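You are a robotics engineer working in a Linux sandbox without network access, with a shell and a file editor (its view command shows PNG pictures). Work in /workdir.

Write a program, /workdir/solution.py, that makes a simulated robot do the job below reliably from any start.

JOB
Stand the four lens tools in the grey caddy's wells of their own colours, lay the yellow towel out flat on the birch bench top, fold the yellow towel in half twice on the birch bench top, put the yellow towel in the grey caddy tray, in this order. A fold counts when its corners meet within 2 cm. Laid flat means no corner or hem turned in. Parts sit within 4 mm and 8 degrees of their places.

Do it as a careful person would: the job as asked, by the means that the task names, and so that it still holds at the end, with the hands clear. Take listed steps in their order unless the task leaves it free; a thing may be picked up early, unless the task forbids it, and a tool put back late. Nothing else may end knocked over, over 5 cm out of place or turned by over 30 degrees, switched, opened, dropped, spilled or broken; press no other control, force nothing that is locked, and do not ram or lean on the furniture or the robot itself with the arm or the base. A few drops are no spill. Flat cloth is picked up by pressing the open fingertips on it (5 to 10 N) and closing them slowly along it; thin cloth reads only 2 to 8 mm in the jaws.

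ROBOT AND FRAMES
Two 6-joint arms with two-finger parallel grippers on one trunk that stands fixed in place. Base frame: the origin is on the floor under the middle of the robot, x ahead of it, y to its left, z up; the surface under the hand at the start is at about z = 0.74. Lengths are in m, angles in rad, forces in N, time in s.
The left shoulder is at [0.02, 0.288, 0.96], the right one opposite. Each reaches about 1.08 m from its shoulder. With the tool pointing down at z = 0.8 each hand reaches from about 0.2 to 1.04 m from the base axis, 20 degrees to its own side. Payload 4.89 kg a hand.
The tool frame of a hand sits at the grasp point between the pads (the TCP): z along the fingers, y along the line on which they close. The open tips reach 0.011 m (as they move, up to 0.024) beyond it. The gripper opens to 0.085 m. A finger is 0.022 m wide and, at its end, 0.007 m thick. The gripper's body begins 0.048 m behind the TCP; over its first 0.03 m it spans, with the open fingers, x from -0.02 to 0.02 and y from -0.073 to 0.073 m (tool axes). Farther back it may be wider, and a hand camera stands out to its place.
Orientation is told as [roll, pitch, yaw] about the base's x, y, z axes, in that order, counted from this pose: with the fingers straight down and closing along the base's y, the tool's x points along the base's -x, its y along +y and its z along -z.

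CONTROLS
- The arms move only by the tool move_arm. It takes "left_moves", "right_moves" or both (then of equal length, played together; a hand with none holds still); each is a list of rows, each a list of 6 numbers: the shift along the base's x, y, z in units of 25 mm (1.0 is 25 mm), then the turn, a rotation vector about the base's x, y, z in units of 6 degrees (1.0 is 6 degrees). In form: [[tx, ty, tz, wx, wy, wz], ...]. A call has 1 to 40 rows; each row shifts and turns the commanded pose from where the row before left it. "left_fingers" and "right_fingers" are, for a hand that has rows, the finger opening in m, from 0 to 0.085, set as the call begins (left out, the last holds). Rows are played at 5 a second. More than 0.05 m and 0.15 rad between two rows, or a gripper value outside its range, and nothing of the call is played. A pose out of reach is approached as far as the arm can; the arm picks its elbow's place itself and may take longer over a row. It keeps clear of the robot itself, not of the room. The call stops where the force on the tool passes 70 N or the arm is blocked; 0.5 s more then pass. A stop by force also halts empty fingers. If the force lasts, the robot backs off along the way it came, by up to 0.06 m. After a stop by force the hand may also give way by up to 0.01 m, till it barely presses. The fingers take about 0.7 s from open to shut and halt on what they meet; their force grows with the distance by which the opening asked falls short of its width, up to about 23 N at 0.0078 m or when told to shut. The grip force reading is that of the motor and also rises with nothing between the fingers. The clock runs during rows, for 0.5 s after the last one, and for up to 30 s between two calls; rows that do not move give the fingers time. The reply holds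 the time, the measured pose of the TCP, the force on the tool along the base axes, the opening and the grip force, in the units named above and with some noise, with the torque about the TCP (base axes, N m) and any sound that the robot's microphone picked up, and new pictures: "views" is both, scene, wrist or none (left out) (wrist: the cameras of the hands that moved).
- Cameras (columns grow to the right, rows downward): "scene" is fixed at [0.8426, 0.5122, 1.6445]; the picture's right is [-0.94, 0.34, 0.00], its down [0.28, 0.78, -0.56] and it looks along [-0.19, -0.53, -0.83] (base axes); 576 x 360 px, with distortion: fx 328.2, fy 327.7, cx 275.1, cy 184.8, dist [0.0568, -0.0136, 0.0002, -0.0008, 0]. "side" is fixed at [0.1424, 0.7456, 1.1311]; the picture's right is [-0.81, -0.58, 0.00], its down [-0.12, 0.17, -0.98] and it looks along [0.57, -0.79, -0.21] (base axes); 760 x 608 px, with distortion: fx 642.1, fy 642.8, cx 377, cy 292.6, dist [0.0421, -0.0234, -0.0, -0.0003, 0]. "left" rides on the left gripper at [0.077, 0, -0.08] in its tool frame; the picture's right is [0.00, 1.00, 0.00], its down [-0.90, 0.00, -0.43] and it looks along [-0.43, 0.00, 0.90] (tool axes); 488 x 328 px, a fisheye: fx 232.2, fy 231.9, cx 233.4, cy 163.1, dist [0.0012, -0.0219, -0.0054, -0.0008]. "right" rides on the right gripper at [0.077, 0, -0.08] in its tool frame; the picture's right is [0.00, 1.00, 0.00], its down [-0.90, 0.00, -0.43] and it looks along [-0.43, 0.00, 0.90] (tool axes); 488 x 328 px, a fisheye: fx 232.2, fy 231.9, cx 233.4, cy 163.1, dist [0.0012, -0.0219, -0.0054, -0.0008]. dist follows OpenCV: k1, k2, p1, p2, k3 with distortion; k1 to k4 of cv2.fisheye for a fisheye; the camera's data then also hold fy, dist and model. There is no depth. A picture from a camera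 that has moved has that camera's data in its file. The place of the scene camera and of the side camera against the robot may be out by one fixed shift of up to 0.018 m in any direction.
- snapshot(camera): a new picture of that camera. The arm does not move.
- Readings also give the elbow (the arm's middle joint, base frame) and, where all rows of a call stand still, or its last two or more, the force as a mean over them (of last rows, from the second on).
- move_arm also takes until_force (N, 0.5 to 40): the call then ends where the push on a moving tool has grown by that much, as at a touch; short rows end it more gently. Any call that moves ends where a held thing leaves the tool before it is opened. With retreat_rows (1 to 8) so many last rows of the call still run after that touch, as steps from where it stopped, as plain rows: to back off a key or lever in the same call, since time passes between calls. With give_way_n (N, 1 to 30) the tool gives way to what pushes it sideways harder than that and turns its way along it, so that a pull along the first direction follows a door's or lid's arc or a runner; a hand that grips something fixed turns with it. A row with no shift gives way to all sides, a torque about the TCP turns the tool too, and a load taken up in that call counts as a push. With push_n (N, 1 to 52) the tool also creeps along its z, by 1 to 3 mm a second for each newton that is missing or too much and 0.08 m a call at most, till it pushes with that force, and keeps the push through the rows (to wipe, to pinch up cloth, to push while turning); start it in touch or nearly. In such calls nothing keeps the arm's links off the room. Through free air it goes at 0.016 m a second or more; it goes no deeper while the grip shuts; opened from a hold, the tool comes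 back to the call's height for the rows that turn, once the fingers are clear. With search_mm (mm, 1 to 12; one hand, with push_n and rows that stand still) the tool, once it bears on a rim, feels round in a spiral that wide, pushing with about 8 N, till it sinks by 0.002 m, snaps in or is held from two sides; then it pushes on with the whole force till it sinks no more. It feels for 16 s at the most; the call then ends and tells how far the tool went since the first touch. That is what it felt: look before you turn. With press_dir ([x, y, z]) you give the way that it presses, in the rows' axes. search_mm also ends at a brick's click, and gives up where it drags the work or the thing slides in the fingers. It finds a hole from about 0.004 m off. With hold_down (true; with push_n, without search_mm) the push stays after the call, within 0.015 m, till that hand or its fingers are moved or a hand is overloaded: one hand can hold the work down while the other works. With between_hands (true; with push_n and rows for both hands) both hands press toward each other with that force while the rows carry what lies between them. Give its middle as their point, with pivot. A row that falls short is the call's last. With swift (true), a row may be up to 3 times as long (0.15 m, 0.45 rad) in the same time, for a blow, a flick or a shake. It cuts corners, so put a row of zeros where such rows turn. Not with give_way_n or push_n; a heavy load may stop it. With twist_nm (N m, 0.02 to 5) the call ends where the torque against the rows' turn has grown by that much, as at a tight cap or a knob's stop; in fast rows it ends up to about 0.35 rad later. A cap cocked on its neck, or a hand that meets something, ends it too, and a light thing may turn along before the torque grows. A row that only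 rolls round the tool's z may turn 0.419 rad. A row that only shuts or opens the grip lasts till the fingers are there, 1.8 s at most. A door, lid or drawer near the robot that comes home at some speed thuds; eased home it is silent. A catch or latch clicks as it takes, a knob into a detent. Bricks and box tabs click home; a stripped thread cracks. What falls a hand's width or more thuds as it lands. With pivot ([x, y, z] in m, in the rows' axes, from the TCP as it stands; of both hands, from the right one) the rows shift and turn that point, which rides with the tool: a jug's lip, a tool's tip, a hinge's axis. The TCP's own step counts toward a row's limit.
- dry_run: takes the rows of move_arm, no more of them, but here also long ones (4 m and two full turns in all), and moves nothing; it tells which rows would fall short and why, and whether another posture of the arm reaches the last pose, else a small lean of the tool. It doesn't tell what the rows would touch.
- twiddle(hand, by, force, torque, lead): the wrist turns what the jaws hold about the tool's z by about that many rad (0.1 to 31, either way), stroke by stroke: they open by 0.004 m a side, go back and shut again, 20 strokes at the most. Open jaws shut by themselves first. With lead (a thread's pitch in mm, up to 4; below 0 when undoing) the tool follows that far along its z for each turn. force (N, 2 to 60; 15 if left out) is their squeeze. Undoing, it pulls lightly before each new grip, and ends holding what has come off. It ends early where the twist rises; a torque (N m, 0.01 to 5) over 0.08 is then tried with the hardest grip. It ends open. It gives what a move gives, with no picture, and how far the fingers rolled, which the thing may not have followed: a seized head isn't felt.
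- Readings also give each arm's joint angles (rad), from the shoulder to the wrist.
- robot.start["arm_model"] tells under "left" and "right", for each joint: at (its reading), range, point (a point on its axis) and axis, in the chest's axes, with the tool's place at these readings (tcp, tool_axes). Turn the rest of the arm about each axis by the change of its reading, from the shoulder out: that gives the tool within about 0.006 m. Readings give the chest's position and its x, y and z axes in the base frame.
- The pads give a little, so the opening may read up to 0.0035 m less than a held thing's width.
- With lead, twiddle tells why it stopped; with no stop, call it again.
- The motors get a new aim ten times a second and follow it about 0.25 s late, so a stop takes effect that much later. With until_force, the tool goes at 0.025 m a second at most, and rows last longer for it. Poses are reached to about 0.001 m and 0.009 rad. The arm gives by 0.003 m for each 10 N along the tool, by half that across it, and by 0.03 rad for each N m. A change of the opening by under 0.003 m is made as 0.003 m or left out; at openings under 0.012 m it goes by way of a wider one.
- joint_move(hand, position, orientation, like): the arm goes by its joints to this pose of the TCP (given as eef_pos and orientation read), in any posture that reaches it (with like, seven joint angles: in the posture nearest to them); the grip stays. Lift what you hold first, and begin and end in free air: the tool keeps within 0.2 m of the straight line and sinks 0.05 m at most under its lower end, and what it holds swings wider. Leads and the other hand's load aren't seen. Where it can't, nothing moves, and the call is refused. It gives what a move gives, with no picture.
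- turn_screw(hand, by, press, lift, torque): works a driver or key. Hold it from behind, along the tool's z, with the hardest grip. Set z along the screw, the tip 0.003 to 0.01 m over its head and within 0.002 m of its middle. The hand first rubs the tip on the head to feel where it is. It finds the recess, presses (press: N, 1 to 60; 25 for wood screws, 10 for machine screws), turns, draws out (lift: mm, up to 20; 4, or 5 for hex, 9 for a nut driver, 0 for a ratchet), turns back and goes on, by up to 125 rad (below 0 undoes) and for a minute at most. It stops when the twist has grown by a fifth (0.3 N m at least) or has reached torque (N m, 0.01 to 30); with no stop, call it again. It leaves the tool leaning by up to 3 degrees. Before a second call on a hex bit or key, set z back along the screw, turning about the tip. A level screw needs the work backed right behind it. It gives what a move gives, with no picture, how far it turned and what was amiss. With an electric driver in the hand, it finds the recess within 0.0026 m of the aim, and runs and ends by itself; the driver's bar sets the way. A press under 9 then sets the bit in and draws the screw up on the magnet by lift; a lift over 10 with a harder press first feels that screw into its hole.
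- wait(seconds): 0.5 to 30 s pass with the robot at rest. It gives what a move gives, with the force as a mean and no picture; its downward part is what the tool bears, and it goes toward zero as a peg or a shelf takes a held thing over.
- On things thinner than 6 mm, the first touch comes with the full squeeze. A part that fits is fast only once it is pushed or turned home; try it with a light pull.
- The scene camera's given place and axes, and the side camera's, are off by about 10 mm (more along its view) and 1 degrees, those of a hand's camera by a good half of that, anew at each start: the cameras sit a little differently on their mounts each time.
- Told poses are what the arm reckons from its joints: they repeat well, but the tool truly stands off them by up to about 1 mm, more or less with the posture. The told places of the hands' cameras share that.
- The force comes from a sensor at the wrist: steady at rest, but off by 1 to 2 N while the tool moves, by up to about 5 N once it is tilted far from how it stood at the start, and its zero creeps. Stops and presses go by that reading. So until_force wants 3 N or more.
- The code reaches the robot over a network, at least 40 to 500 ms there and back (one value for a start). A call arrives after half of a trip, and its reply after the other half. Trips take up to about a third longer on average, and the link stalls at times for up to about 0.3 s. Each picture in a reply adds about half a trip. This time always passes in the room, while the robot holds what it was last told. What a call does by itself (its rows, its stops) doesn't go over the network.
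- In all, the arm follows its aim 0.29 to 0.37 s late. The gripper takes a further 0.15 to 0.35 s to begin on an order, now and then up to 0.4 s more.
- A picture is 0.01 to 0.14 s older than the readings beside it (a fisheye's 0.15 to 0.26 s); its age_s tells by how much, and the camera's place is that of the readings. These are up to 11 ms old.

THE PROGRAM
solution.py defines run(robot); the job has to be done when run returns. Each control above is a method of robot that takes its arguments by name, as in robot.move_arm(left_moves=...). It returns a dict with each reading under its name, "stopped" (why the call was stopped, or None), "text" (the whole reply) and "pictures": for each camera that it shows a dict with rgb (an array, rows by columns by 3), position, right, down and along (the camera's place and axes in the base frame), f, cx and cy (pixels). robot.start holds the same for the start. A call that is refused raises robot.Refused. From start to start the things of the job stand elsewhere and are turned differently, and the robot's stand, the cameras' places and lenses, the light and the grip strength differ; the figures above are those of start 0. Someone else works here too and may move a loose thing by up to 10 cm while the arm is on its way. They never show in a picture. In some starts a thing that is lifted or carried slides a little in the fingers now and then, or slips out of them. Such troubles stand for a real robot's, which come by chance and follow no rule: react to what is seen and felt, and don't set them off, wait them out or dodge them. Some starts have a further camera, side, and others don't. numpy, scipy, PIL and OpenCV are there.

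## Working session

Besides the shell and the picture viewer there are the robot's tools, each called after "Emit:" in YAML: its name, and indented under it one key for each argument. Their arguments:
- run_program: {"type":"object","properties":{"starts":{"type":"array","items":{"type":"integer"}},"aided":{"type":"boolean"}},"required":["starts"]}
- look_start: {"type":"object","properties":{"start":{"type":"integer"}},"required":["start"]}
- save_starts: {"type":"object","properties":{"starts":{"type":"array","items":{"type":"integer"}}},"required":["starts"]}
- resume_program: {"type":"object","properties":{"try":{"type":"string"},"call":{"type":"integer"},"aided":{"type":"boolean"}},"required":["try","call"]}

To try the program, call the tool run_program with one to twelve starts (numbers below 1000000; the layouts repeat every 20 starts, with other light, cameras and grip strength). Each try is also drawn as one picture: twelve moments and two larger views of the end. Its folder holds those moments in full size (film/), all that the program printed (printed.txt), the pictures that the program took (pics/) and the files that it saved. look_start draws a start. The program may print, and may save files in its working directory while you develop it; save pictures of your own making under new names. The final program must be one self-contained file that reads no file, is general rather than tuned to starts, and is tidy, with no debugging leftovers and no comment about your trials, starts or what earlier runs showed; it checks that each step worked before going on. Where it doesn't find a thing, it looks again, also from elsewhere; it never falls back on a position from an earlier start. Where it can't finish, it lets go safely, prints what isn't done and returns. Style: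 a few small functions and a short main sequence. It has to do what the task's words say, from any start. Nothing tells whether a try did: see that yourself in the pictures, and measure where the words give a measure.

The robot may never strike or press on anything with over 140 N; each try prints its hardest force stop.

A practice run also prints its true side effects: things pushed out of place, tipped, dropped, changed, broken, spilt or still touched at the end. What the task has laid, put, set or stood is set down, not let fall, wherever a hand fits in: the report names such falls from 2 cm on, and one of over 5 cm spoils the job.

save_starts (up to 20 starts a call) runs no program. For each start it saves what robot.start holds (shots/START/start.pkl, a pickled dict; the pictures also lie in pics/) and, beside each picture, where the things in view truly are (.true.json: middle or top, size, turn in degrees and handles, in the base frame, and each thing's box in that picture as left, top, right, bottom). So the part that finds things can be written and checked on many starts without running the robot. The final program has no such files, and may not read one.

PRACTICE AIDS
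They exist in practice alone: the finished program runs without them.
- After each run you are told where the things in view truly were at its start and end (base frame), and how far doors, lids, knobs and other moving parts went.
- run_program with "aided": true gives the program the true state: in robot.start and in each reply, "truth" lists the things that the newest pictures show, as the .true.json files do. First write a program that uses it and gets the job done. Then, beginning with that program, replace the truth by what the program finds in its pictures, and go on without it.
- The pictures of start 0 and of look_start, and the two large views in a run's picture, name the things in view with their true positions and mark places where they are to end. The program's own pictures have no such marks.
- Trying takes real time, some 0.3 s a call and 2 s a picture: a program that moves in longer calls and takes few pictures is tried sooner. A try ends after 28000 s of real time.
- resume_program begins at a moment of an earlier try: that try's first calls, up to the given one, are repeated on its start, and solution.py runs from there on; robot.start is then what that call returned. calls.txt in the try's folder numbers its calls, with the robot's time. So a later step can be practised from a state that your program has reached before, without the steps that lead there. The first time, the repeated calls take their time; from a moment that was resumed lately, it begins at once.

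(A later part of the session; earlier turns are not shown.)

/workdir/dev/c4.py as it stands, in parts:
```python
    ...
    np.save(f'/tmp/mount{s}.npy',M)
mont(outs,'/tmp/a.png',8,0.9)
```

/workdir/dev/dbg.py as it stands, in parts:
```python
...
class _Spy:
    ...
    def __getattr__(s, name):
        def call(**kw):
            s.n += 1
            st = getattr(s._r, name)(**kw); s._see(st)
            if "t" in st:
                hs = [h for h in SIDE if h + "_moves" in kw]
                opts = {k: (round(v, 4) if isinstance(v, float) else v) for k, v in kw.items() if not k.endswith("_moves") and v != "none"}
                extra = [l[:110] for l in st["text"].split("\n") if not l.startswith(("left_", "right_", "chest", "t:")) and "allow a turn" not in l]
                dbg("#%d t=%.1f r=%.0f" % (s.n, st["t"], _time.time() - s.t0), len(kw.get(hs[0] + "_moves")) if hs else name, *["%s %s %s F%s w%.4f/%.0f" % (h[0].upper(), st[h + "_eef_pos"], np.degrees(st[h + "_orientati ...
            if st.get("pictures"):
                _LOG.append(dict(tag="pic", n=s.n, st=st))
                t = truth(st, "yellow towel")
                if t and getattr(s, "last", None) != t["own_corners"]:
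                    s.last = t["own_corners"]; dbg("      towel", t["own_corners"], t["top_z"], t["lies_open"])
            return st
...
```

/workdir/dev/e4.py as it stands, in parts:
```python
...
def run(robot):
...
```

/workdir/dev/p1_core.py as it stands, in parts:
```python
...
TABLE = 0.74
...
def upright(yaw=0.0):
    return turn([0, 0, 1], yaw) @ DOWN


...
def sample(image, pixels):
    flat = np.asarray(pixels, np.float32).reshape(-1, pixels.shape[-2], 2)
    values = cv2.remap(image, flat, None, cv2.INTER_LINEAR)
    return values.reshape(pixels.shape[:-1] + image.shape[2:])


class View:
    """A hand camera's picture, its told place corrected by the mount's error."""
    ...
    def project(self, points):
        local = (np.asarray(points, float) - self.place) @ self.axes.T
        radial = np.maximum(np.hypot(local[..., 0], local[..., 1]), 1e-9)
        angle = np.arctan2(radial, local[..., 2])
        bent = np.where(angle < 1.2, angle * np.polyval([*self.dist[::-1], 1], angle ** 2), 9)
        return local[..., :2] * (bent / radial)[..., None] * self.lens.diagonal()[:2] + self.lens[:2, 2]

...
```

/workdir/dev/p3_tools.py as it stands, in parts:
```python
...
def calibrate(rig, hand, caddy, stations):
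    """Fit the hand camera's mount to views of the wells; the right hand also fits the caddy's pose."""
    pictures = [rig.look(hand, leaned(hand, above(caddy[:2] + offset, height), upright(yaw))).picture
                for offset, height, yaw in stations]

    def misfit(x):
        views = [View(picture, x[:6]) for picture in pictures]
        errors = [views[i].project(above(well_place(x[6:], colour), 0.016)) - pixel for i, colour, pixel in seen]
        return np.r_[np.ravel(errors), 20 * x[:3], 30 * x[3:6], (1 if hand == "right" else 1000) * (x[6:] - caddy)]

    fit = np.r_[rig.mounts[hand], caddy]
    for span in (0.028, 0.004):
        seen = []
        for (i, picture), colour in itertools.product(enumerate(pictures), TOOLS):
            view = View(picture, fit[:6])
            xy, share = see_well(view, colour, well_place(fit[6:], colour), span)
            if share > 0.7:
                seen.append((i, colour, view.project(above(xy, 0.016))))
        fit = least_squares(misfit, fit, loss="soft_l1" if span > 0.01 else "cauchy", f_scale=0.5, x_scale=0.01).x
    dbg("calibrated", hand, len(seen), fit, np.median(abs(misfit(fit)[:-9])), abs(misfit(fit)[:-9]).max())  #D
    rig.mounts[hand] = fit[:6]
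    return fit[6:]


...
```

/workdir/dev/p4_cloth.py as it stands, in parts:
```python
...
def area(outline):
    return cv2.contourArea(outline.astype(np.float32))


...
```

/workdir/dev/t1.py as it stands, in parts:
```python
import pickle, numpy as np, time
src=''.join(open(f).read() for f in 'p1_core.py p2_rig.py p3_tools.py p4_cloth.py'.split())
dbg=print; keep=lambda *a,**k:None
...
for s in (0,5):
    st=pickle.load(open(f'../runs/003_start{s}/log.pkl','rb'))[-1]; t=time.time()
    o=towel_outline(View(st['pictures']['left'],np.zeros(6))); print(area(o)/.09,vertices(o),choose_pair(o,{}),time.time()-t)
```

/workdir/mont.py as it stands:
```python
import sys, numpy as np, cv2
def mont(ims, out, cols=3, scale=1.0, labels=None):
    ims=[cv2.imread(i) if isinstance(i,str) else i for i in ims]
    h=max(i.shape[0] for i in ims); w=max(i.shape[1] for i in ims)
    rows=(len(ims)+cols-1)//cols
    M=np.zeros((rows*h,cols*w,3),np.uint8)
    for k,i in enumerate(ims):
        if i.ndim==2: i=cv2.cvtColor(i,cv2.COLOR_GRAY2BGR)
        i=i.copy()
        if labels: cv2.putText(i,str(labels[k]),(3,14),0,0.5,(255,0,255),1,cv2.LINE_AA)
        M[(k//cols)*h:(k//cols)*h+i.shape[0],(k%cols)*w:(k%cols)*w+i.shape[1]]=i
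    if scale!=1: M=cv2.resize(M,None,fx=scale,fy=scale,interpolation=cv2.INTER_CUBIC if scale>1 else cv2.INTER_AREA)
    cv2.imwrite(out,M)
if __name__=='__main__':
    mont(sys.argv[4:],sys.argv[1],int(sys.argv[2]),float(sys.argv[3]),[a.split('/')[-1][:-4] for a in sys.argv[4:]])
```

Emit:
run_program:
  starts: [0,1,2,3,5,7,8,9]
  aided: true

```text
start 0: the program ran to its end; ended at 237 s after 96 calls; force stops 0; side effects: none; picture: runs/005_start0/film.png
truly, at the start (base frame, m): blue spray bottle middle [0.579, -0.445, 0.787], turned 146.0 degrees; red blower middle [0.56, -0.194, 0.796], turned 10.0 degrees; green swab tube middle [0.591, -0.333, 0.78], turned -180.0 degrees; orange brush middle [0.577, -0.288, 0.781], turned -118.0 degrees; yellow towel middle [0.748, 0.044, 0.758], its own corners [[0.78, 0.047, 0.741], [0.851, 0.005, 0.751], [0.65, 0.012, 0.741], [0.66, 0.116, 0.747]], 25% lying open; birch bench top top [0.852, 0.2, 0.74], turned -90.0 degrees; grey caddy tray top [0.795, -0.3, 0.744], turned -90.0 degrees; grey caddy middle [0.767, -0.3, 0.753], turned -90.0 degrees; teal t-shirt middle [0.742, 0.413, 0.784], its own corners (two of the hem, then the upper outer ends) [[0.648, 0.405, 0.743], [0.752, 0.431, 0.742], [0.661, 0.284, 0.752], [0.673, 0.472, 0.741]], the middle of its top edge [0.852, 0.381, 0.745], 12% lying open
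truly, at the end (base frame, m): blue spray bottle middle [0.655, -0.217, 0.791], turned 146.0 degrees; red blower middle [0.653, -0.276, 0.8], turned 56.0 degrees; green swab tube middle [0.654, -0.337, 0.784], turned 136.0 degrees; orange brush middle [0.654, -0.389, 0.785], turned -118.0 degrees; yellow towel middle [0.787, 0.033, 0.743], its own corners [[0.801, -0.181, 0.758], [0.628, 0.064, 0.744], [0.842, 0.256, 0.741], [0.705, 0.008, 0.741]], 58% lying open; birch bench top top [0.852, 0.2, 0.74], turned -90.0 degrees; grey caddy tray top [0.795, -0.3, 0.744], turned -90.0 degrees; grey caddy middle [0.766, -0.3, 0.753], turned -90.0 degrees

start 1: the program ran to its end; ended at 209 s after 91 calls; force stops 0; side effects: none; picture: runs/005_start1/film.png
truly, at the start (base frame, m): blue spray bottle middle [0.624, -0.303, 0.787], turned -115.0 degrees; red blower middle [0.62, -0.122, 0.796], turned -154.0 degrees; green swab tube middle [0.622, -0.372, 0.78], turned -126.0 degrees; orange brush middle [0.64, -0.255, 0.781], turned -79.0 degrees; yellow towel middle [0.816, 0.103, 0.758], its own corners [[0.836, 0.12, 0.744], [0.921, 0.109, 0.75], [0.759, 0.018, 0.741], [0.718, 0.115, 0.741]], 26% lying open; birch bench top top [0.902, 0.25, 0.74], turned -90.0 degrees; grey caddy tray top [0.845, -0.25, 0.744], turned -90.0 degrees; grey caddy middle [0.817, -0.25, 0.753], turned -90.0 degrees; teal t-shirt middle [0.792, 0.463, 0.784], its own corners (two of the hem, then the upper outer ends) [[0.698, 0.455, 0.743], [0.802, 0.481, 0.742], [0.711, 0.334, 0.752], [0.723, 0.522, 0.741]], the middle of its top edge [0.902, 0.431, 0.745], 12% lying open
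truly, at the end (base frame, m): blue spray bottle middle [0.7, -0.177, 0.776], turned -85.0 degrees; red blower middle [0.706, -0.225, 0.822], turned -109.0 degrees; green swab tube middle [0.709, -0.271, 0.784], turned -128.0 degrees; orange brush middle [0.707, -0.323, 0.785], turned -83.0 degrees; yellow towel middle [0.763, 0.112, 0.75], its own corners [[0.852, 0.136, 0.741], [0.637, -0.027, 0.741], [0.725, 0.191, 0.743], [0.803, 0.213, 0.744]], 45% lying open; birch bench top top [0.902, 0.25, 0.74], turned -90.0 degrees; grey caddy tray top [0.853, -0.243, 0.744], turned -94.0 degrees

start 2: the program ran to its end; ended at 228 s after 93 calls; force stops 0; side effects: none; picture: runs/005_start2/film.png
truly, at the start (base frame, m): blue spray bottle middle [0.581, -0.374, 0.787], turned 29.0 degrees; red blower middle [0.516, -0.244, 0.796], turned 41.0 degrees; green swab tube middle [0.515, -0.105, 0.78], turned -79.0 degrees; orange brush middle [0.496, -0.151, 0.781], turned -84.0 degrees; yellow towel middle [0.654, 0.147, 0.758], its own corners [[0.68, 0.182, 0.741], [0.768, 0.156, 0.756], [0.586, 0.022, 0.741], [0.56, 0.18, 0.741]], 28% lying open; birch bench top top [0.802, 0.3, 0.74], turned -90.0 degrees; grey caddy tray top [0.745, -0.2, 0.744], turned -90.0 degrees; grey caddy middle [0.717, -0.2, 0.753], turned -90.0 degrees
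truly, at the end (base frame, m): blue spray bottle middle [0.604, -0.116, 0.791], turned 29.0 degrees; red blower middle [0.605, -0.177, 0.8], turned -4.0 degrees; green swab tube middle [0.605, -0.236, 0.784], turned -124.0 degrees; orange brush middle [0.605, -0.288, 0.785], turned -84.0 degrees; yellow towel middle [0.734, 0.15, 0.746], its own corners [[0.566, 0.227, 0.744], [0.744, 0.308, 0.741], [0.683, 0.069, 0.742], [0.712, -0.052, 0.741]], 60% lying open; birch bench top top [0.802, 0.3, 0.74], turned -90.0 degrees; grey caddy tray top [0.745, -0.2, 0.744], turned -90.0 degrees; grey caddy middle [0.717, -0.2, 0.753], turned -90.0 degrees

start 3: the program ran to its end; ended at 201 s after 90 calls; force stops 0; side effects: none; picture: runs/005_start3/film.png
truly, at the start (base frame, m): blue spray bottle middle [0.567, -0.194, 0.787], turned -32.0 degrees; red blower middle [0.585, -0.023, 0.796], turned 179.0 degrees; green swab tube middle [0.59, -0.264, 0.78], turned 180.0 degrees; orange brush middle [0.575, -0.099, 0.781], turned -94.0 degrees; yellow towel middle [0.667, 0.254, 0.759], its own corners [[0.696, 0.252, 0.741], [0.749, 0.202, 0.744], [0.563, 0.22, 0.741], [0.621, 0.34, 0.741]], 24% lying open; birch bench top top [0.852, 0.35, 0.74], turned -90.0 degrees; grey caddy tray top [0.795, -0.15, 0.744], turned -90.0 degrees; grey caddy middle [0.767, -0.15, 0.753], turned -90.0 degrees; teal t-shirt middle [0.741, 0.563, 0.784], its own corners (two of the hem, then the upper outer ends) [[0.648, 0.555, 0.743], [0.752, 0.581, 0.742], [0.661, 0.434, 0.752], [0.673, 0.622, 0.741]], the middle of its top edge [0.852, 0.531, 0.745], 12% lying open
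truly, at the end (base frame, m): blue spray bottle middle [0.654, -0.067, 0.791], turned -33.0 degrees; red blower middle [0.653, -0.126, 0.8], turned 134.0 degrees; green swab tube middle [0.655, -0.187, 0.784], turned 150.0 degrees; orange brush middle [0.654, -0.238, 0.785], turned -93.0 degrees; yellow towel middle [0.705, 0.24, 0.753], its own corners [[0.628, 0.136, 0.741], [0.665, 0.057, 0.75], [0.653, 0.314, 0.742], [0.738, 0.333, 0.743]], 36% lying open; birch bench top top [0.852, 0.35, 0.74], turned -90.0 degrees; grey caddy tray top [0.795, -0.15, 0.744], turned -90.0 degrees

start 5: the program ran to its end; ended at 262 s after 96 calls; force stops 0; side effects: none; picture: runs/005_start5/film.png
truly, at the start (base frame, m): blue spray bottle middle [0.498, -0.359, 0.787], turned -147.0 degrees; red blower middle [0.517, -0.24, 0.796], turned -113.0 degrees; green swab tube middle [0.528, -0.421, 0.78], turned -19.0 degrees; orange brush middle [0.544, -0.307, 0.781], turned -71.0 degrees; yellow towel middle [0.67, 0.032, 0.76], its own corners [[0.704, 0.076, 0.741], [0.78, 0.033, 0.76], [0.614, -0.057, 0.741], [0.579, 0.068, 0.741]], 28% lying open; birch bench top top [0.802, 0.15, 0.74], turned -90.0 degrees; grey caddy tray top [0.745, -0.35, 0.744], turned -90.0 degrees; grey caddy middle [0.717, -0.35, 0.753], turned -90.0 degrees; teal t-shirt middle [0.692, 0.363, 0.784], its own corners (two of the hem, then the upper outer ends) [[0.598, 0.355, 0.743], [0.702, 0.381, 0.742], [0.611, 0.234, 0.752], [0.623, 0.422, 0.741]], the middle of its top edge [0.802, 0.331, 0.745], 12% lying open
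truly, at the end (base frame, m): blue spray bottle middle [0.604, -0.265, 0.791], turned -146.0 degrees; red blower middle [0.603, -0.325, 0.8], turned -68.0 degrees; green swab tube middle [0.605, -0.386, 0.784], turned -52.0 degrees; orange brush middle [0.604, -0.437, 0.785], turned -71.0 degrees; yellow towel middle [0.627, 0.168, 0.753], its own corners [[0.578, 0.238, 0.741], [0.797, 0.208, 0.766], [0.574, 0.248, 0.744], [0.541, 0.015, 0.751]], 44% lying open; birch bench top top [0.802, 0.15, 0.74], turned -90.0 degrees; grey caddy tray top [0.745, -0.35, 0.744], turned -90.0 degrees; grey caddy middle [0.717, -0.35, 0.753], turned -90.0 degrees

start 7: the program ran to its end; ended at 239 s after 94 calls; force stops 0; side effects: none; picture: runs/005_start7/film.png
truly, at the start (base frame, m): blue spray bottle middle [0.64, -0.453, 0.787], turned -164.0 degrees; red blower middle [0.596, -0.245, 0.796], turned -165.0 degrees; green swab tube middle [0.58, -0.427, 0.78], turned 161.0 degrees; orange brush middle [0.636, -0.33, 0.781], turned -130.0 degrees; yellow towel middle [0.738, 0.058, 0.758], its own corners [[0.756, 0.068, 0.741], [0.841, 0.018, 0.758], [0.65, -0.002, 0.741], [0.621, 0.106, 0.741]], 28% lying open; birch bench top top [0.902, 0.15, 0.74], turned -90.0 degrees; grey caddy tray top [0.845, -0.35, 0.744], turned -90.0 degrees; grey caddy middle [0.817, -0.35, 0.753], turned -90.0 degrees; teal t-shirt middle [0.792, 0.363, 0.784], its own corners (two of the hem, then the upper outer ends) [[0.698, 0.355, 0.743], [0.802, 0.381, 0.742], [0.711, 0.234, 0.752], [0.723, 0.422, 0.741]], the middle of its top edge [0.902, 0.331, 0.745], 12% lying open
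truly, at the end (base frame, m): blue spray bottle middle [0.704, -0.264, 0.791], turned -164.0 degrees; red blower middle [0.704, -0.324, 0.8], turned 150.0 degrees; green swab tube middle [0.705, -0.385, 0.784], turned 116.0 degrees; orange brush middle [0.704, -0.437, 0.785], turned -121.0 degrees; yellow towel middle [0.838, -0.014, 0.744], its own corners [[0.839, -0.23, 0.751], [0.684, 0.032, 0.745], [0.88, 0.205, 0.748], [0.734, -0.047, 0.743]], 57% lying open; birch bench top top [0.902, 0.15, 0.74], turned -90.0 degrees; grey caddy tray top [0.845, -0.35, 0.744], turned -90.0 degrees; grey caddy middle [0.817, -0.35, 0.753], turned -90.0 degrees

start 8: the program ran to its end; ended at 248 s after 96 calls; force stops 0; side effects: none; picture: runs/005_start8/film.png
truly, at the start (base frame, m): blue spray bottle middle [0.616, -0.183, 0.787], turned 16.0 degrees; red blower middle [0.58, 0.147, 0.796], turned 15.0 degrees; green swab tube middle [0.636, -0.287, 0.78], turned -158.0 degrees; orange brush middle [0.598, -0.082, 0.781], turned -56.0 degrees; yellow towel middle [0.769, 0.212, 0.759], its own corners [[0.795, 0.225, 0.745], [0.88, 0.221, 0.757], [0.708, 0.121, 0.741], [0.648, 0.191, 0.741]], 26% lying open; birch bench top top [0.902, 0.35, 0.74], turned -90.0 degrees; grey caddy tray top [0.845, -0.15, 0.744], turned -90.0 degrees; grey caddy middle [0.817, -0.15, 0.753], turned -90.0 degrees; teal t-shirt middle [0.792, 0.563, 0.784], its own corners (two of the hem, then the upper outer ends) [[0.698, 0.555, 0.743], [0.802, 0.581, 0.742], [0.711, 0.434, 0.752], [0.723, 0.622, 0.741]], the middle of its top edge [0.902, 0.531, 0.745], 12% lying open
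truly, at the end (base frame, m): blue spray bottle middle [0.704, -0.067, 0.791], turned 16.0 degrees; red blower middle [0.705, -0.127, 0.8], turned -30.0 degrees; green swab tube middle [0.642, -0.171, 0.753], turned -147.0 degrees; orange brush middle [0.704, -0.237, 0.785], turned -63.0 degrees; yellow towel middle [0.781, 0.181, 0.742], its own corners [[0.869, 0.329, 0.758], [0.629, 0.34, 0.741], [0.632, 0.027, 0.744], [0.873, 0.044, 0.756]], 87% lying open; birch bench top top [0.902, 0.35, 0.74], turned -90.0 degrees; grey caddy tray top [0.845, -0.15, 0.744], turned -90.0 degrees

start 9: the program ran to its end; ended at 218 s after 90 calls; force stops 0; side effects: none; picture: runs/005_start9/film.png
truly, at the start (base frame, m): blue spray bottle middle [0.629, -0.163, 0.787], turned 62.0 degrees; red blower middle [0.636, -0.044, 0.796], turned 4.0 degrees; green swab tube middle [0.669, -0.275, 0.78], turned -94.0 degrees; orange brush middle [0.646, -0.096, 0.781], turned -94.0 degrees; yellow towel middle [0.849, 0.174, 0.756], its own corners [[0.881, 0.179, 0.741], [0.942, 0.126, 0.746], [0.766, 0.16, 0.741], [0.747, 0.225, 0.741]], 28% lying open; birch bench top top [0.952, 0.3, 0.74], turned -90.0 degrees; grey caddy tray top [0.895, -0.2, 0.744], turned -90.0 degrees; grey caddy middle [0.867, -0.2, 0.753], turned -90.0 degrees
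truly, at the end (base frame, m): blue spray bottle middle [0.755, -0.117, 0.791], turned 62.0 degrees; red blower middle [0.755, -0.177, 0.8], turned -41.0 degrees; green swab tube middle [0.755, -0.235, 0.784], turned -49.0 degrees; orange brush middle [0.754, -0.289, 0.785], turned -94.0 degrees; yellow towel middle [0.821, 0.152, 0.756], its own corners [[0.895, 0.319, 0.741], [0.793, 0.185, 0.744], [0.819, 0.049, 0.741], [0.788, 0.194, 0.741]], 24% lying open; birch bench top top [0.952, 0.3, 0.74], turned -90.0 degrees; grey caddy tray top [0.895, -0.2, 0.744], turned -90.0 degrees
```

```bash
cd /workdir/dev; cat > rounds.py <<'E'
import sys,pickle,glob; sys.path.insert(0,'..')
from mont import *
dbg=print; keep=lambda *a,**k:None
exec(''.join(open(f).read() for f in 'p1_core.py p2_rig.py p3_tools.py p4_cloth.py'.split()))
def topdown(v,c,half=0.26,res=0.002,z=0.003):
    a=np.arange(half,-half,-res); X,Y=np.meshgrid(c[0]+a,c[1]+a,indexing='ij')
    im=sample(np.ascontiguousarray(v.picture['rgb'][...,::-1]),v.project(np.dstack([X,Y,np.full(X.shape,TABLE+z)]))).copy()
    f=lambda p:(int(round((c[1]+half-p[1])/res)),int(round((c[0]+half-p[0])/res)))
    return im,f
def panels(run,half=0.26,res=0.002):
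    L=pickle.load(open(run+'/log.pkl','rb')); out=[]; lab=[]; last=None
    m=[e for e in L if e['tag']=='mounts'][0]
    for e in L:
        if e['tag']=='pic' and 'left' in e['st']['pictures']: last=e
        if e['tag']=='plan':
            v=View(last['st']['pictures']['left'],m['mounts']['left']); o=e['outline']
            im,f=topdown(v,(o.max(0)+o.min(0))/2,half,res)
            for p in o[::3]: cv2.circle(im,f(p),0,(0,0,0))
            t=[t for t in last['st'].get('truth',[]) if t['name']=='yellow towel']
            if t:
                for k,p in enumerate(t[0]['own_corners']): cv2.circle(im,f(p),3,(0,0,255),1); cv2.putText(im,str(k),f(p),0,0.4,(0,0,255))
            for h,(xy,yaw) in e['plans'].items():
                d=(upright(yaw)@[0,0.018,0])[:2]; cv2.line(im,f(xy-d),f(xy+d),(255,0,0) if h=='left' else (0,140,0),2)
            out.append(im); lab.append('%s #%d %.2f'%(run.split('start')[-1],last['n'],area(o)/0.09))
    return out,lab
if __name__=='__main__':
    runs=sorted(glob.glob('../runs/%s_start*'%sys.argv[1]),key=lambda r:int(r.split('start')[-1].split('_')[0]))
    if len(sys.argv)>2: runs=[r for r in runs if r.split('start')[-1] in sys.argv[2].split(',')]
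    P=[panels(r) for r in runs]; n=min(8,max(len(p[0]) for p in P)); ims=[];labs=[]
    for o,l in P:
        pad=(-len(o))%n; ims+=o+[np.zeros((9,9,3),np.uint8)]*pad; labs+=l+['']*pad
    mont(ims,'/tmp/a.png',n,0.85,labs)
E
python3 rounds.py 005; grep -h "calibrated\|^pick\|  low\|^place\|placed" ../runs/005_start[18]/dbg.txt | cut -c1-150; tail -qn2 ../runs/005_start*/dbg.txt | grep -o "t=.* r=[0-9]*"
```

```text
calibrated right 16 [0.0003, 0.0047, -0.0046, -0.0005, 0.0003, -0.0029, 0.7034, -0.2507, -0.0011] 0.1063 0.7286
calibrated left 9 [-0.0065, 0.0039, -0.0011, 0.0001, 0.0003, -0.0098, 0.7037, -0.2494, -0.0011] 0.1057 0.345
pick orange 45 [0.6389, -0.2559] [-0.0001, -0.0005] 0.6861124634742737
   low [0.6389, -0.2563] 0.721594512462616
place orange 45 0.036
   placed [-0.002, -0.0043] 0.5251730680465698
pick green -45 [0.6211, -0.3726] [0.0003, -0.0019] 0.25779375433921814
   low [0.6215, -0.3722] 0.3333452045917511
place green -45 0.036
   placed [-0.0033, 0.0012] 0.26027360558509827
pick blue 0 [0.6227, -0.3039] [-0.0003, 0.0001] 0.47907570004463196
   low [0.6226, -0.3042] 0.43742236495018005
place blue 0 0.036
   placed [-0.0034, -0.0096] 0.21102480590343475
pick red 0 [0.6183, -0.1233] [-0.001, -0.0004] 0.8426871299743652
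   low [0.6195, -0.1226] 0.7795117497444153
place red 45 0.072
   placed [0.0036, 0.0096] 0.37903496623039246
calibrated right 16 [-0.0098, -0.0108, 0.0081, 0.0055, 0.0019, -0.0027, 0.7032, -0.1511, 0.0041] 0.0941 0.8108
calibrated left 9 [0.001, -0.0154, 0.0041, 0.0015, -0.0005, -0.02, 0.7047, -0.1507, 0.0041] 0.0776 0.8888
pick orange 0 [0.5953, -0.0826] [0.0002, 0.0012] 0.736142098903656
   low [0.5955, -0.0827] 0.7248753905296326
place orange 0 0.036
   placed [-0.0056, -0.0011] 0.5080208778381348
pick green 0 [0.6337, -0.2882] [-0.002, -0.001] 0.3684086799621582
   low [0.6337, -0.2877] 0.4179420471191406
place green -45 0.036
   placed [-0.0045, 0.0] 0.32534196972846985
pick blue 0 [0.6147, -0.1844] [-0.0008, 0.0] 0.5371573567390442
   low [0.6141, -0.1846] 0.4587109684944153
place blue 0 0.036
   placed [-0.0039, 0.0004] 0.4518102705478668
pick red 0 [0.5789, 0.1464] [0.0006, 0.0003] 0.8695493936538696
   low [0.579, 0.1459] 0.7861363291740417
place red -45 0.108
   placed [-0.0028, 0.0032] 0.4753296375274658
t=237.1 r=646
t=208.7 r=509
t=228.1 r=615
t=201.3 r=502
t=262.1 r=764
t=238.9 r=638
t=248.3 r=663
t=217.8 r=509
```

View /tmp/a.png

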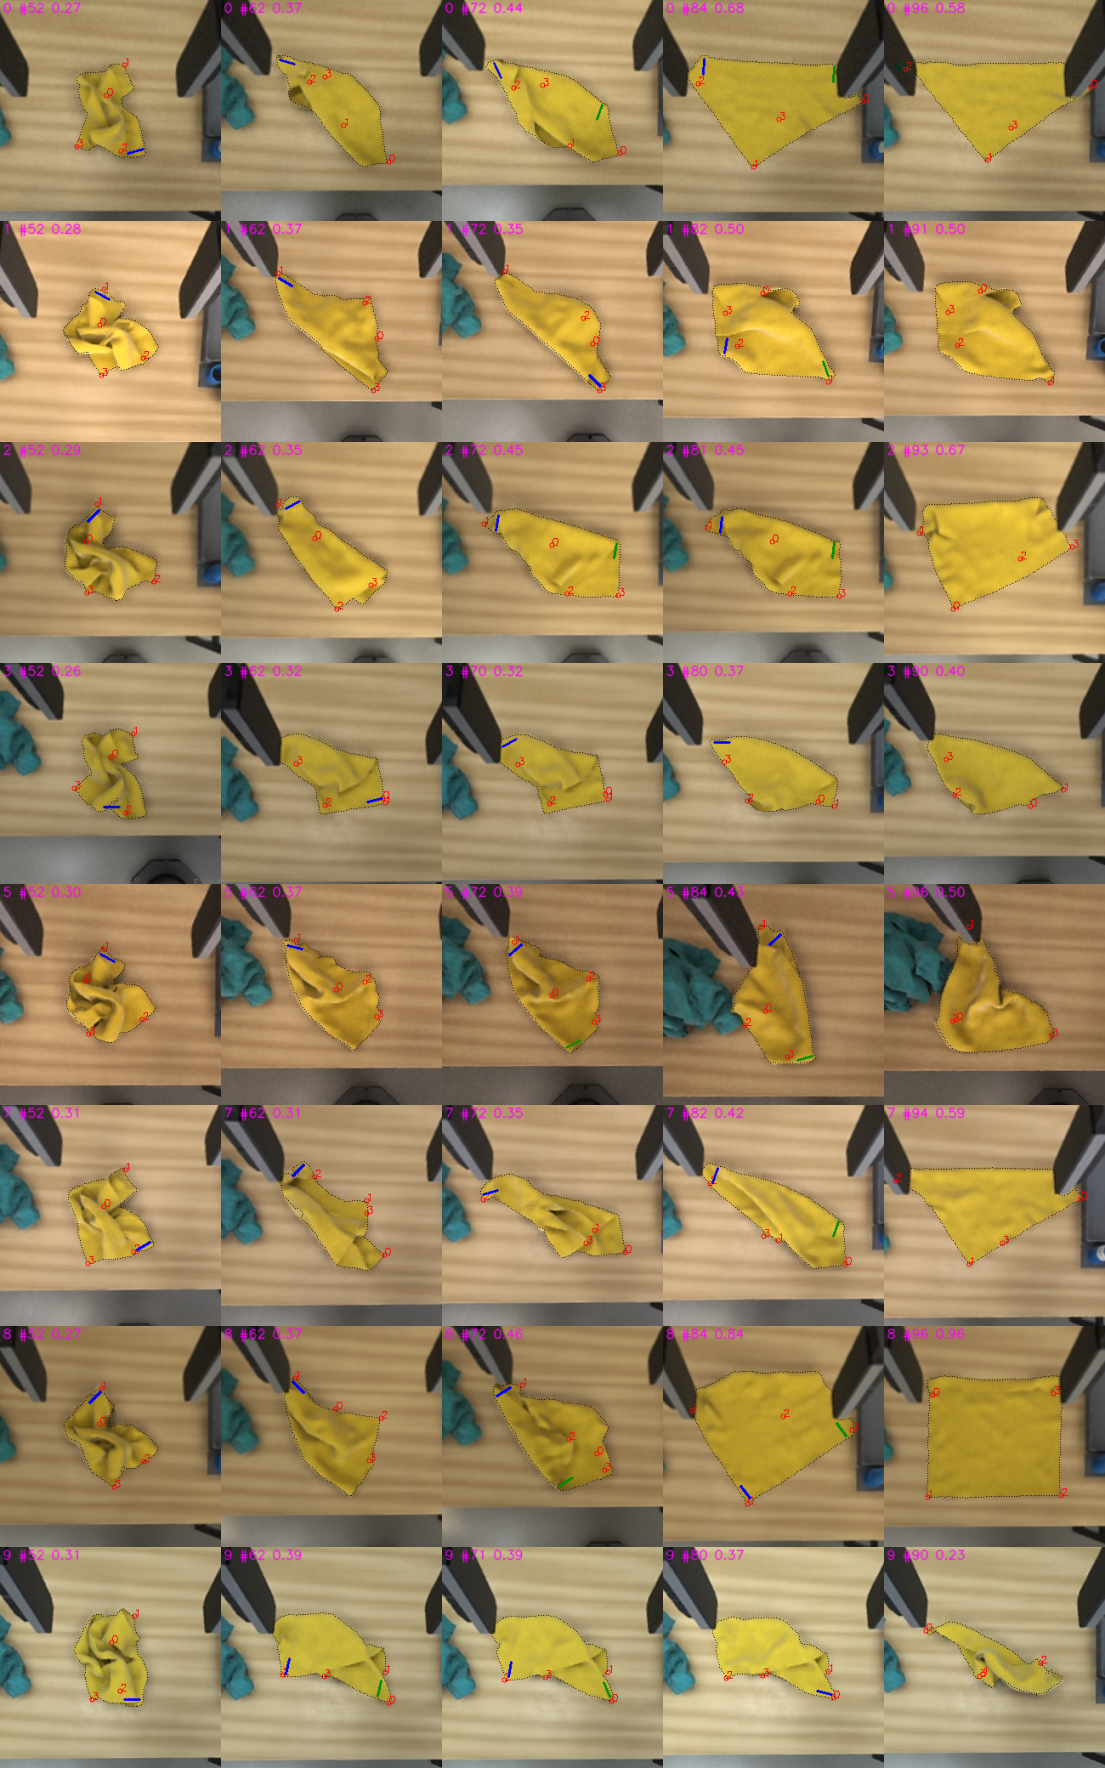

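```bash
cd /workdir/dev; cat > show.py <<'E'
import sys,pickle; sys.path.insert(0,'..')
from mont import *
# show.py cols scale run:cam:n1,n2 ...
ims=[];lab=[]
for a in sys.argv[3:]:
    run,cam,ns=a.split(':'); ns=[int(n) for n in ns.split(',')] if '-' not in ns else range(int(ns.split('-')[0]),int(ns.split('-')[1])+1)
    r,s=run.split('.')
    for e in pickle.load(open(f'../runs/{r}_start{s}/log.pkl','rb')):
        if e['tag']=='pic' and e['n'] in ns:
            for c in cam.split(','):
                if c in e['st']['pictures']:
                    im=e['st']['pictures'][c]['rgb'][...,::-1]
                    ims.append(cv2.resize(im,(488,int(488*im.shape[0]/im.shape[1]))) if im.shape[1]!=488 else im); lab.append(f"{s} #{e['n']} {c[0]}")
mont(ims,'/tmp/a.png',int(sys.argv[1]),float(sys.argv[2]),lab)
E
grep -A18 "^pick blue" ../runs/005_start1/dbg.txt | cut -c1-200; grep -A9 "^pick green" ../runs/005_start8/dbg.txt | cut -c1-200; python3 - <<'E'
import pickle
for s,n,rg in ((1,'blue spray bottle',range(30,42)),(8,'green swab tube',range(22,33))):
  for e in pickle.load(open(f'/workdir/runs/005_start{s}/log.pkl','rb')):
    if e['tag']=='pic' and e['n'] in rg:
        print(s,e['n'],e['st']['right_eef_pos'],[(t['centre'],t['tilt']) for t in e['st']['truth'] if t['name'] in (n,)])
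E
python3 show.py 4 0.8 005.1:right:34,35,37,39,44,46 005.8:right:26,27,29,31 005.0:right:27,44
```

```text
pick blue 0 [0.6227, -0.3039] [-0.0003, 0.0001] 0.47907570004463196
#32 t=73.7 r=136 5 R [0.6231, -0.3038, 0.83] [0, 0, 0] F[-0.3, 0.9, 1.3] w0.0480/0 {'views': 'wrist'}
   low [0.6226, -0.3042] 0.43742236495018005
#33 t=75.8 r=140 7 R [0.622, -0.3033, 0.8004] [0, 0, 0] F[-1.0, 0.4, 1.1] w0.0480/0 {'views': 'wrist', 'until_force': 6}
#34 t=77.9 r=144 1 R [0.622, -0.3033, 0.8005] [0, 0, 0] F[-1.0, 0.1, 1.3] w0.0320/21 {'views': 'wrist', 'right_fingers': 0.0}
place blue 0 0.036
#35 t=80.8 r=150 11 R [0.7034, -0.1671, 0.8353] [0, 0, 0] F[-1.9, -1.2, 0.9] w0.0320/22 {'views': 'wrist'}
#36 t=81.7 r=152 1 R [0.7034, -0.1668, 0.8335] [0, 0, 0] F[-2.2, -1.0, 1.7] w0.0320/22 {}
#37 t=83.7 r=157 9 R [0.7042, -0.1666, 0.8159] [0, 0, 0] F[0.0, 0.2, 0.1] w0.0320/22 {'views': 'wrist', 'until_force': 4} stopped in row 7 (right hand): the force on the tool changed by as much as was
#38 t=85.0 r=159 1 R [0.7041, -0.1666, 0.8161] [0, 0, 0] F[-0.1, 0.2, 0.7] w0.0435/0 {'right_fingers': 0.044}
#39 t=86.4 r=162 4 R [0.7035, -0.1666, 0.8846] [0, 0, 0] F[0.0, 1.3, 0.7] w0.0435/0 {'views': 'wrist'}
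   placed [-0.0034, -0.0096] 0.21102480590343475
#40 t=88.2 r=165 5 R [0.6189, -0.1232, 0.8849] [0, 0, 0] F[-0.7, 0.8, 1.6] w0.0616/0 {'views': 'wrist', 'right_fingers': 0.062}
pick red 0 [0.6183, -0.1233] [-0.001, -0.0004] 0.8426871299743652
#41 t=89.9 r=168 5 R [0.6187, -0.1226, 0.8369] [0, 0, 0] F[0.5, 0.5, 1.3] w0.0616/0 {'views': 'wrist'}
   low [0.6195, -0.1226] 0.7795117497444153
#42 t=91.9 r=172 6 R [0.6181, -0.1234, 0.8069] [0, 0, 0] F[-0.3, 1.5, 1.9] w0.0616/0 {'views': 'wrist', 'until_force': 6}
#43 t=93.8 r=176 1 R [0.6181, -0.1235, 0.808] [1, 0, 0] F[-1.1, 1.1, 3.7] w0.0392/22 {'views': 'wrist', 'right_fingers': 0.0}
place red 45 0.072
pick green 0 [0.6337, -0.2882] [-0.002, -0.001] 0.3684086799621582
#23 t=57.5 r=98 5 R [0.6333, -0.288, 0.8324] [0, 0, 0] F[0.4, 0.5, -0.2] w0.0435/0 {'views': 'wrist'}
   low [0.6337, -0.2877] 0.4179420471191406
#24 t=59.8 r=102 7 R [0.6338, -0.2878, 0.8025] [0, 0, 0] F[0.2, 0.1, 0.8] w0.0435/0 {'views': 'wrist', 'until_force': 6}
#25 t=62.2 r=106 1 R [0.6338, -0.288, 0.8025] [0, 0, 0] F[0.1, 0.1, 0.7] w0.0265/34 {'views': 'wrist', 'right_fingers': 0.0}
place green -45 0.036
#26 t=65.3 r=113 11 R [0.7037, -0.1871, 0.8372] [0, 0, -45] F[0.1, -0.1, 0.1] w0.0265/34 {'views': 'wrist'}
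#27 t=66.4 r=115 1 R [0.7038, -0.187, 0.8352] [0, 0, -45] F[-0.3, 0.1, 0.6] w0.0265/34 {}
#28 t=68.0 r=118 9 R [0.7029, -0.1875, 0.8283] [0, 0, -45] F[-0.1, 0.3, 1.1] w0.0265/35 {'views': 'wrist', 'until_force': 4} stopped in row 4 (right hand): the force on the tool changed by as much as 
#29 t=69.5 r=120 1 R [0.7029, -0.1875, 0.8283] [0, 0, -45] F[-0.1, 0.4, 0.6] w0.0392/0 {'right_fingers': 0.039}
1 30 [0.7036, -0.2864, 0.885] [([0.624, -0.303, 0.787], 0)]
1 31 [0.6231, -0.3044, 0.8848] [([0.624, -0.303, 0.787], 0)]
1 32 [0.6231, -0.3038, 0.83] [([0.624, -0.303, 0.787], 0)]
1 33 [0.622, -0.3033, 0.8004] [([0.624, -0.303, 0.787], 0)]
1 34 [0.622, -0.3033, 0.8005] [([0.624, -0.303, 0.787], 0)]
1 35 [0.7034, -0.1671, 0.8353] [([0.702, -0.167, 0.812], 21)]
1 37 [0.7042, -0.1666, 0.8159] [([0.702, -0.166, 0.793], 37)]
1 39 [0.7035, -0.1666, 0.8846] [([0.7, -0.177, 0.776], 61)]
1 40 [0.6189, -0.1232, 0.8849] [([0.7, -0.177, 0.776], 61)]
1 41 [0.6187, -0.1226, 0.8369] [([0.7, -0.177, 0.776], 61)]
8 22 [0.6363, -0.2878, 0.8848] [([0.636, -0.287, 0.78], 0)]
8 23 [0.6333, -0.288, 0.8324] [([0.636, -0.287, 0.78], 0)]
8 24 [0.6338, -0.2878, 0.8025] [([0.636, -0.287, 0.78], 0)]
8 25 [0.6338, -0.288, 0.8025] [([0.636, -0.288, 0.78], 0)]
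8 26 [0.7037, -0.1871, 0.8372] [([0.705, -0.189, 0.815], 1)]
8 28 [0.7029, -0.1875, 0.8283] [([0.704, -0.189, 0.806], 0)]
8 30 [0.7035, -0.1872, 0.8845] [([0.642, -0.171, 0.753], 89)]
8 31 [0.6155, -0.1842, 0.8855] [([0.642, -0.171, 0.753], 89)]
8 32 [0.6145, -0.1844, 0.8301] [([0.642, -0.171, 0.753], 89)]
```

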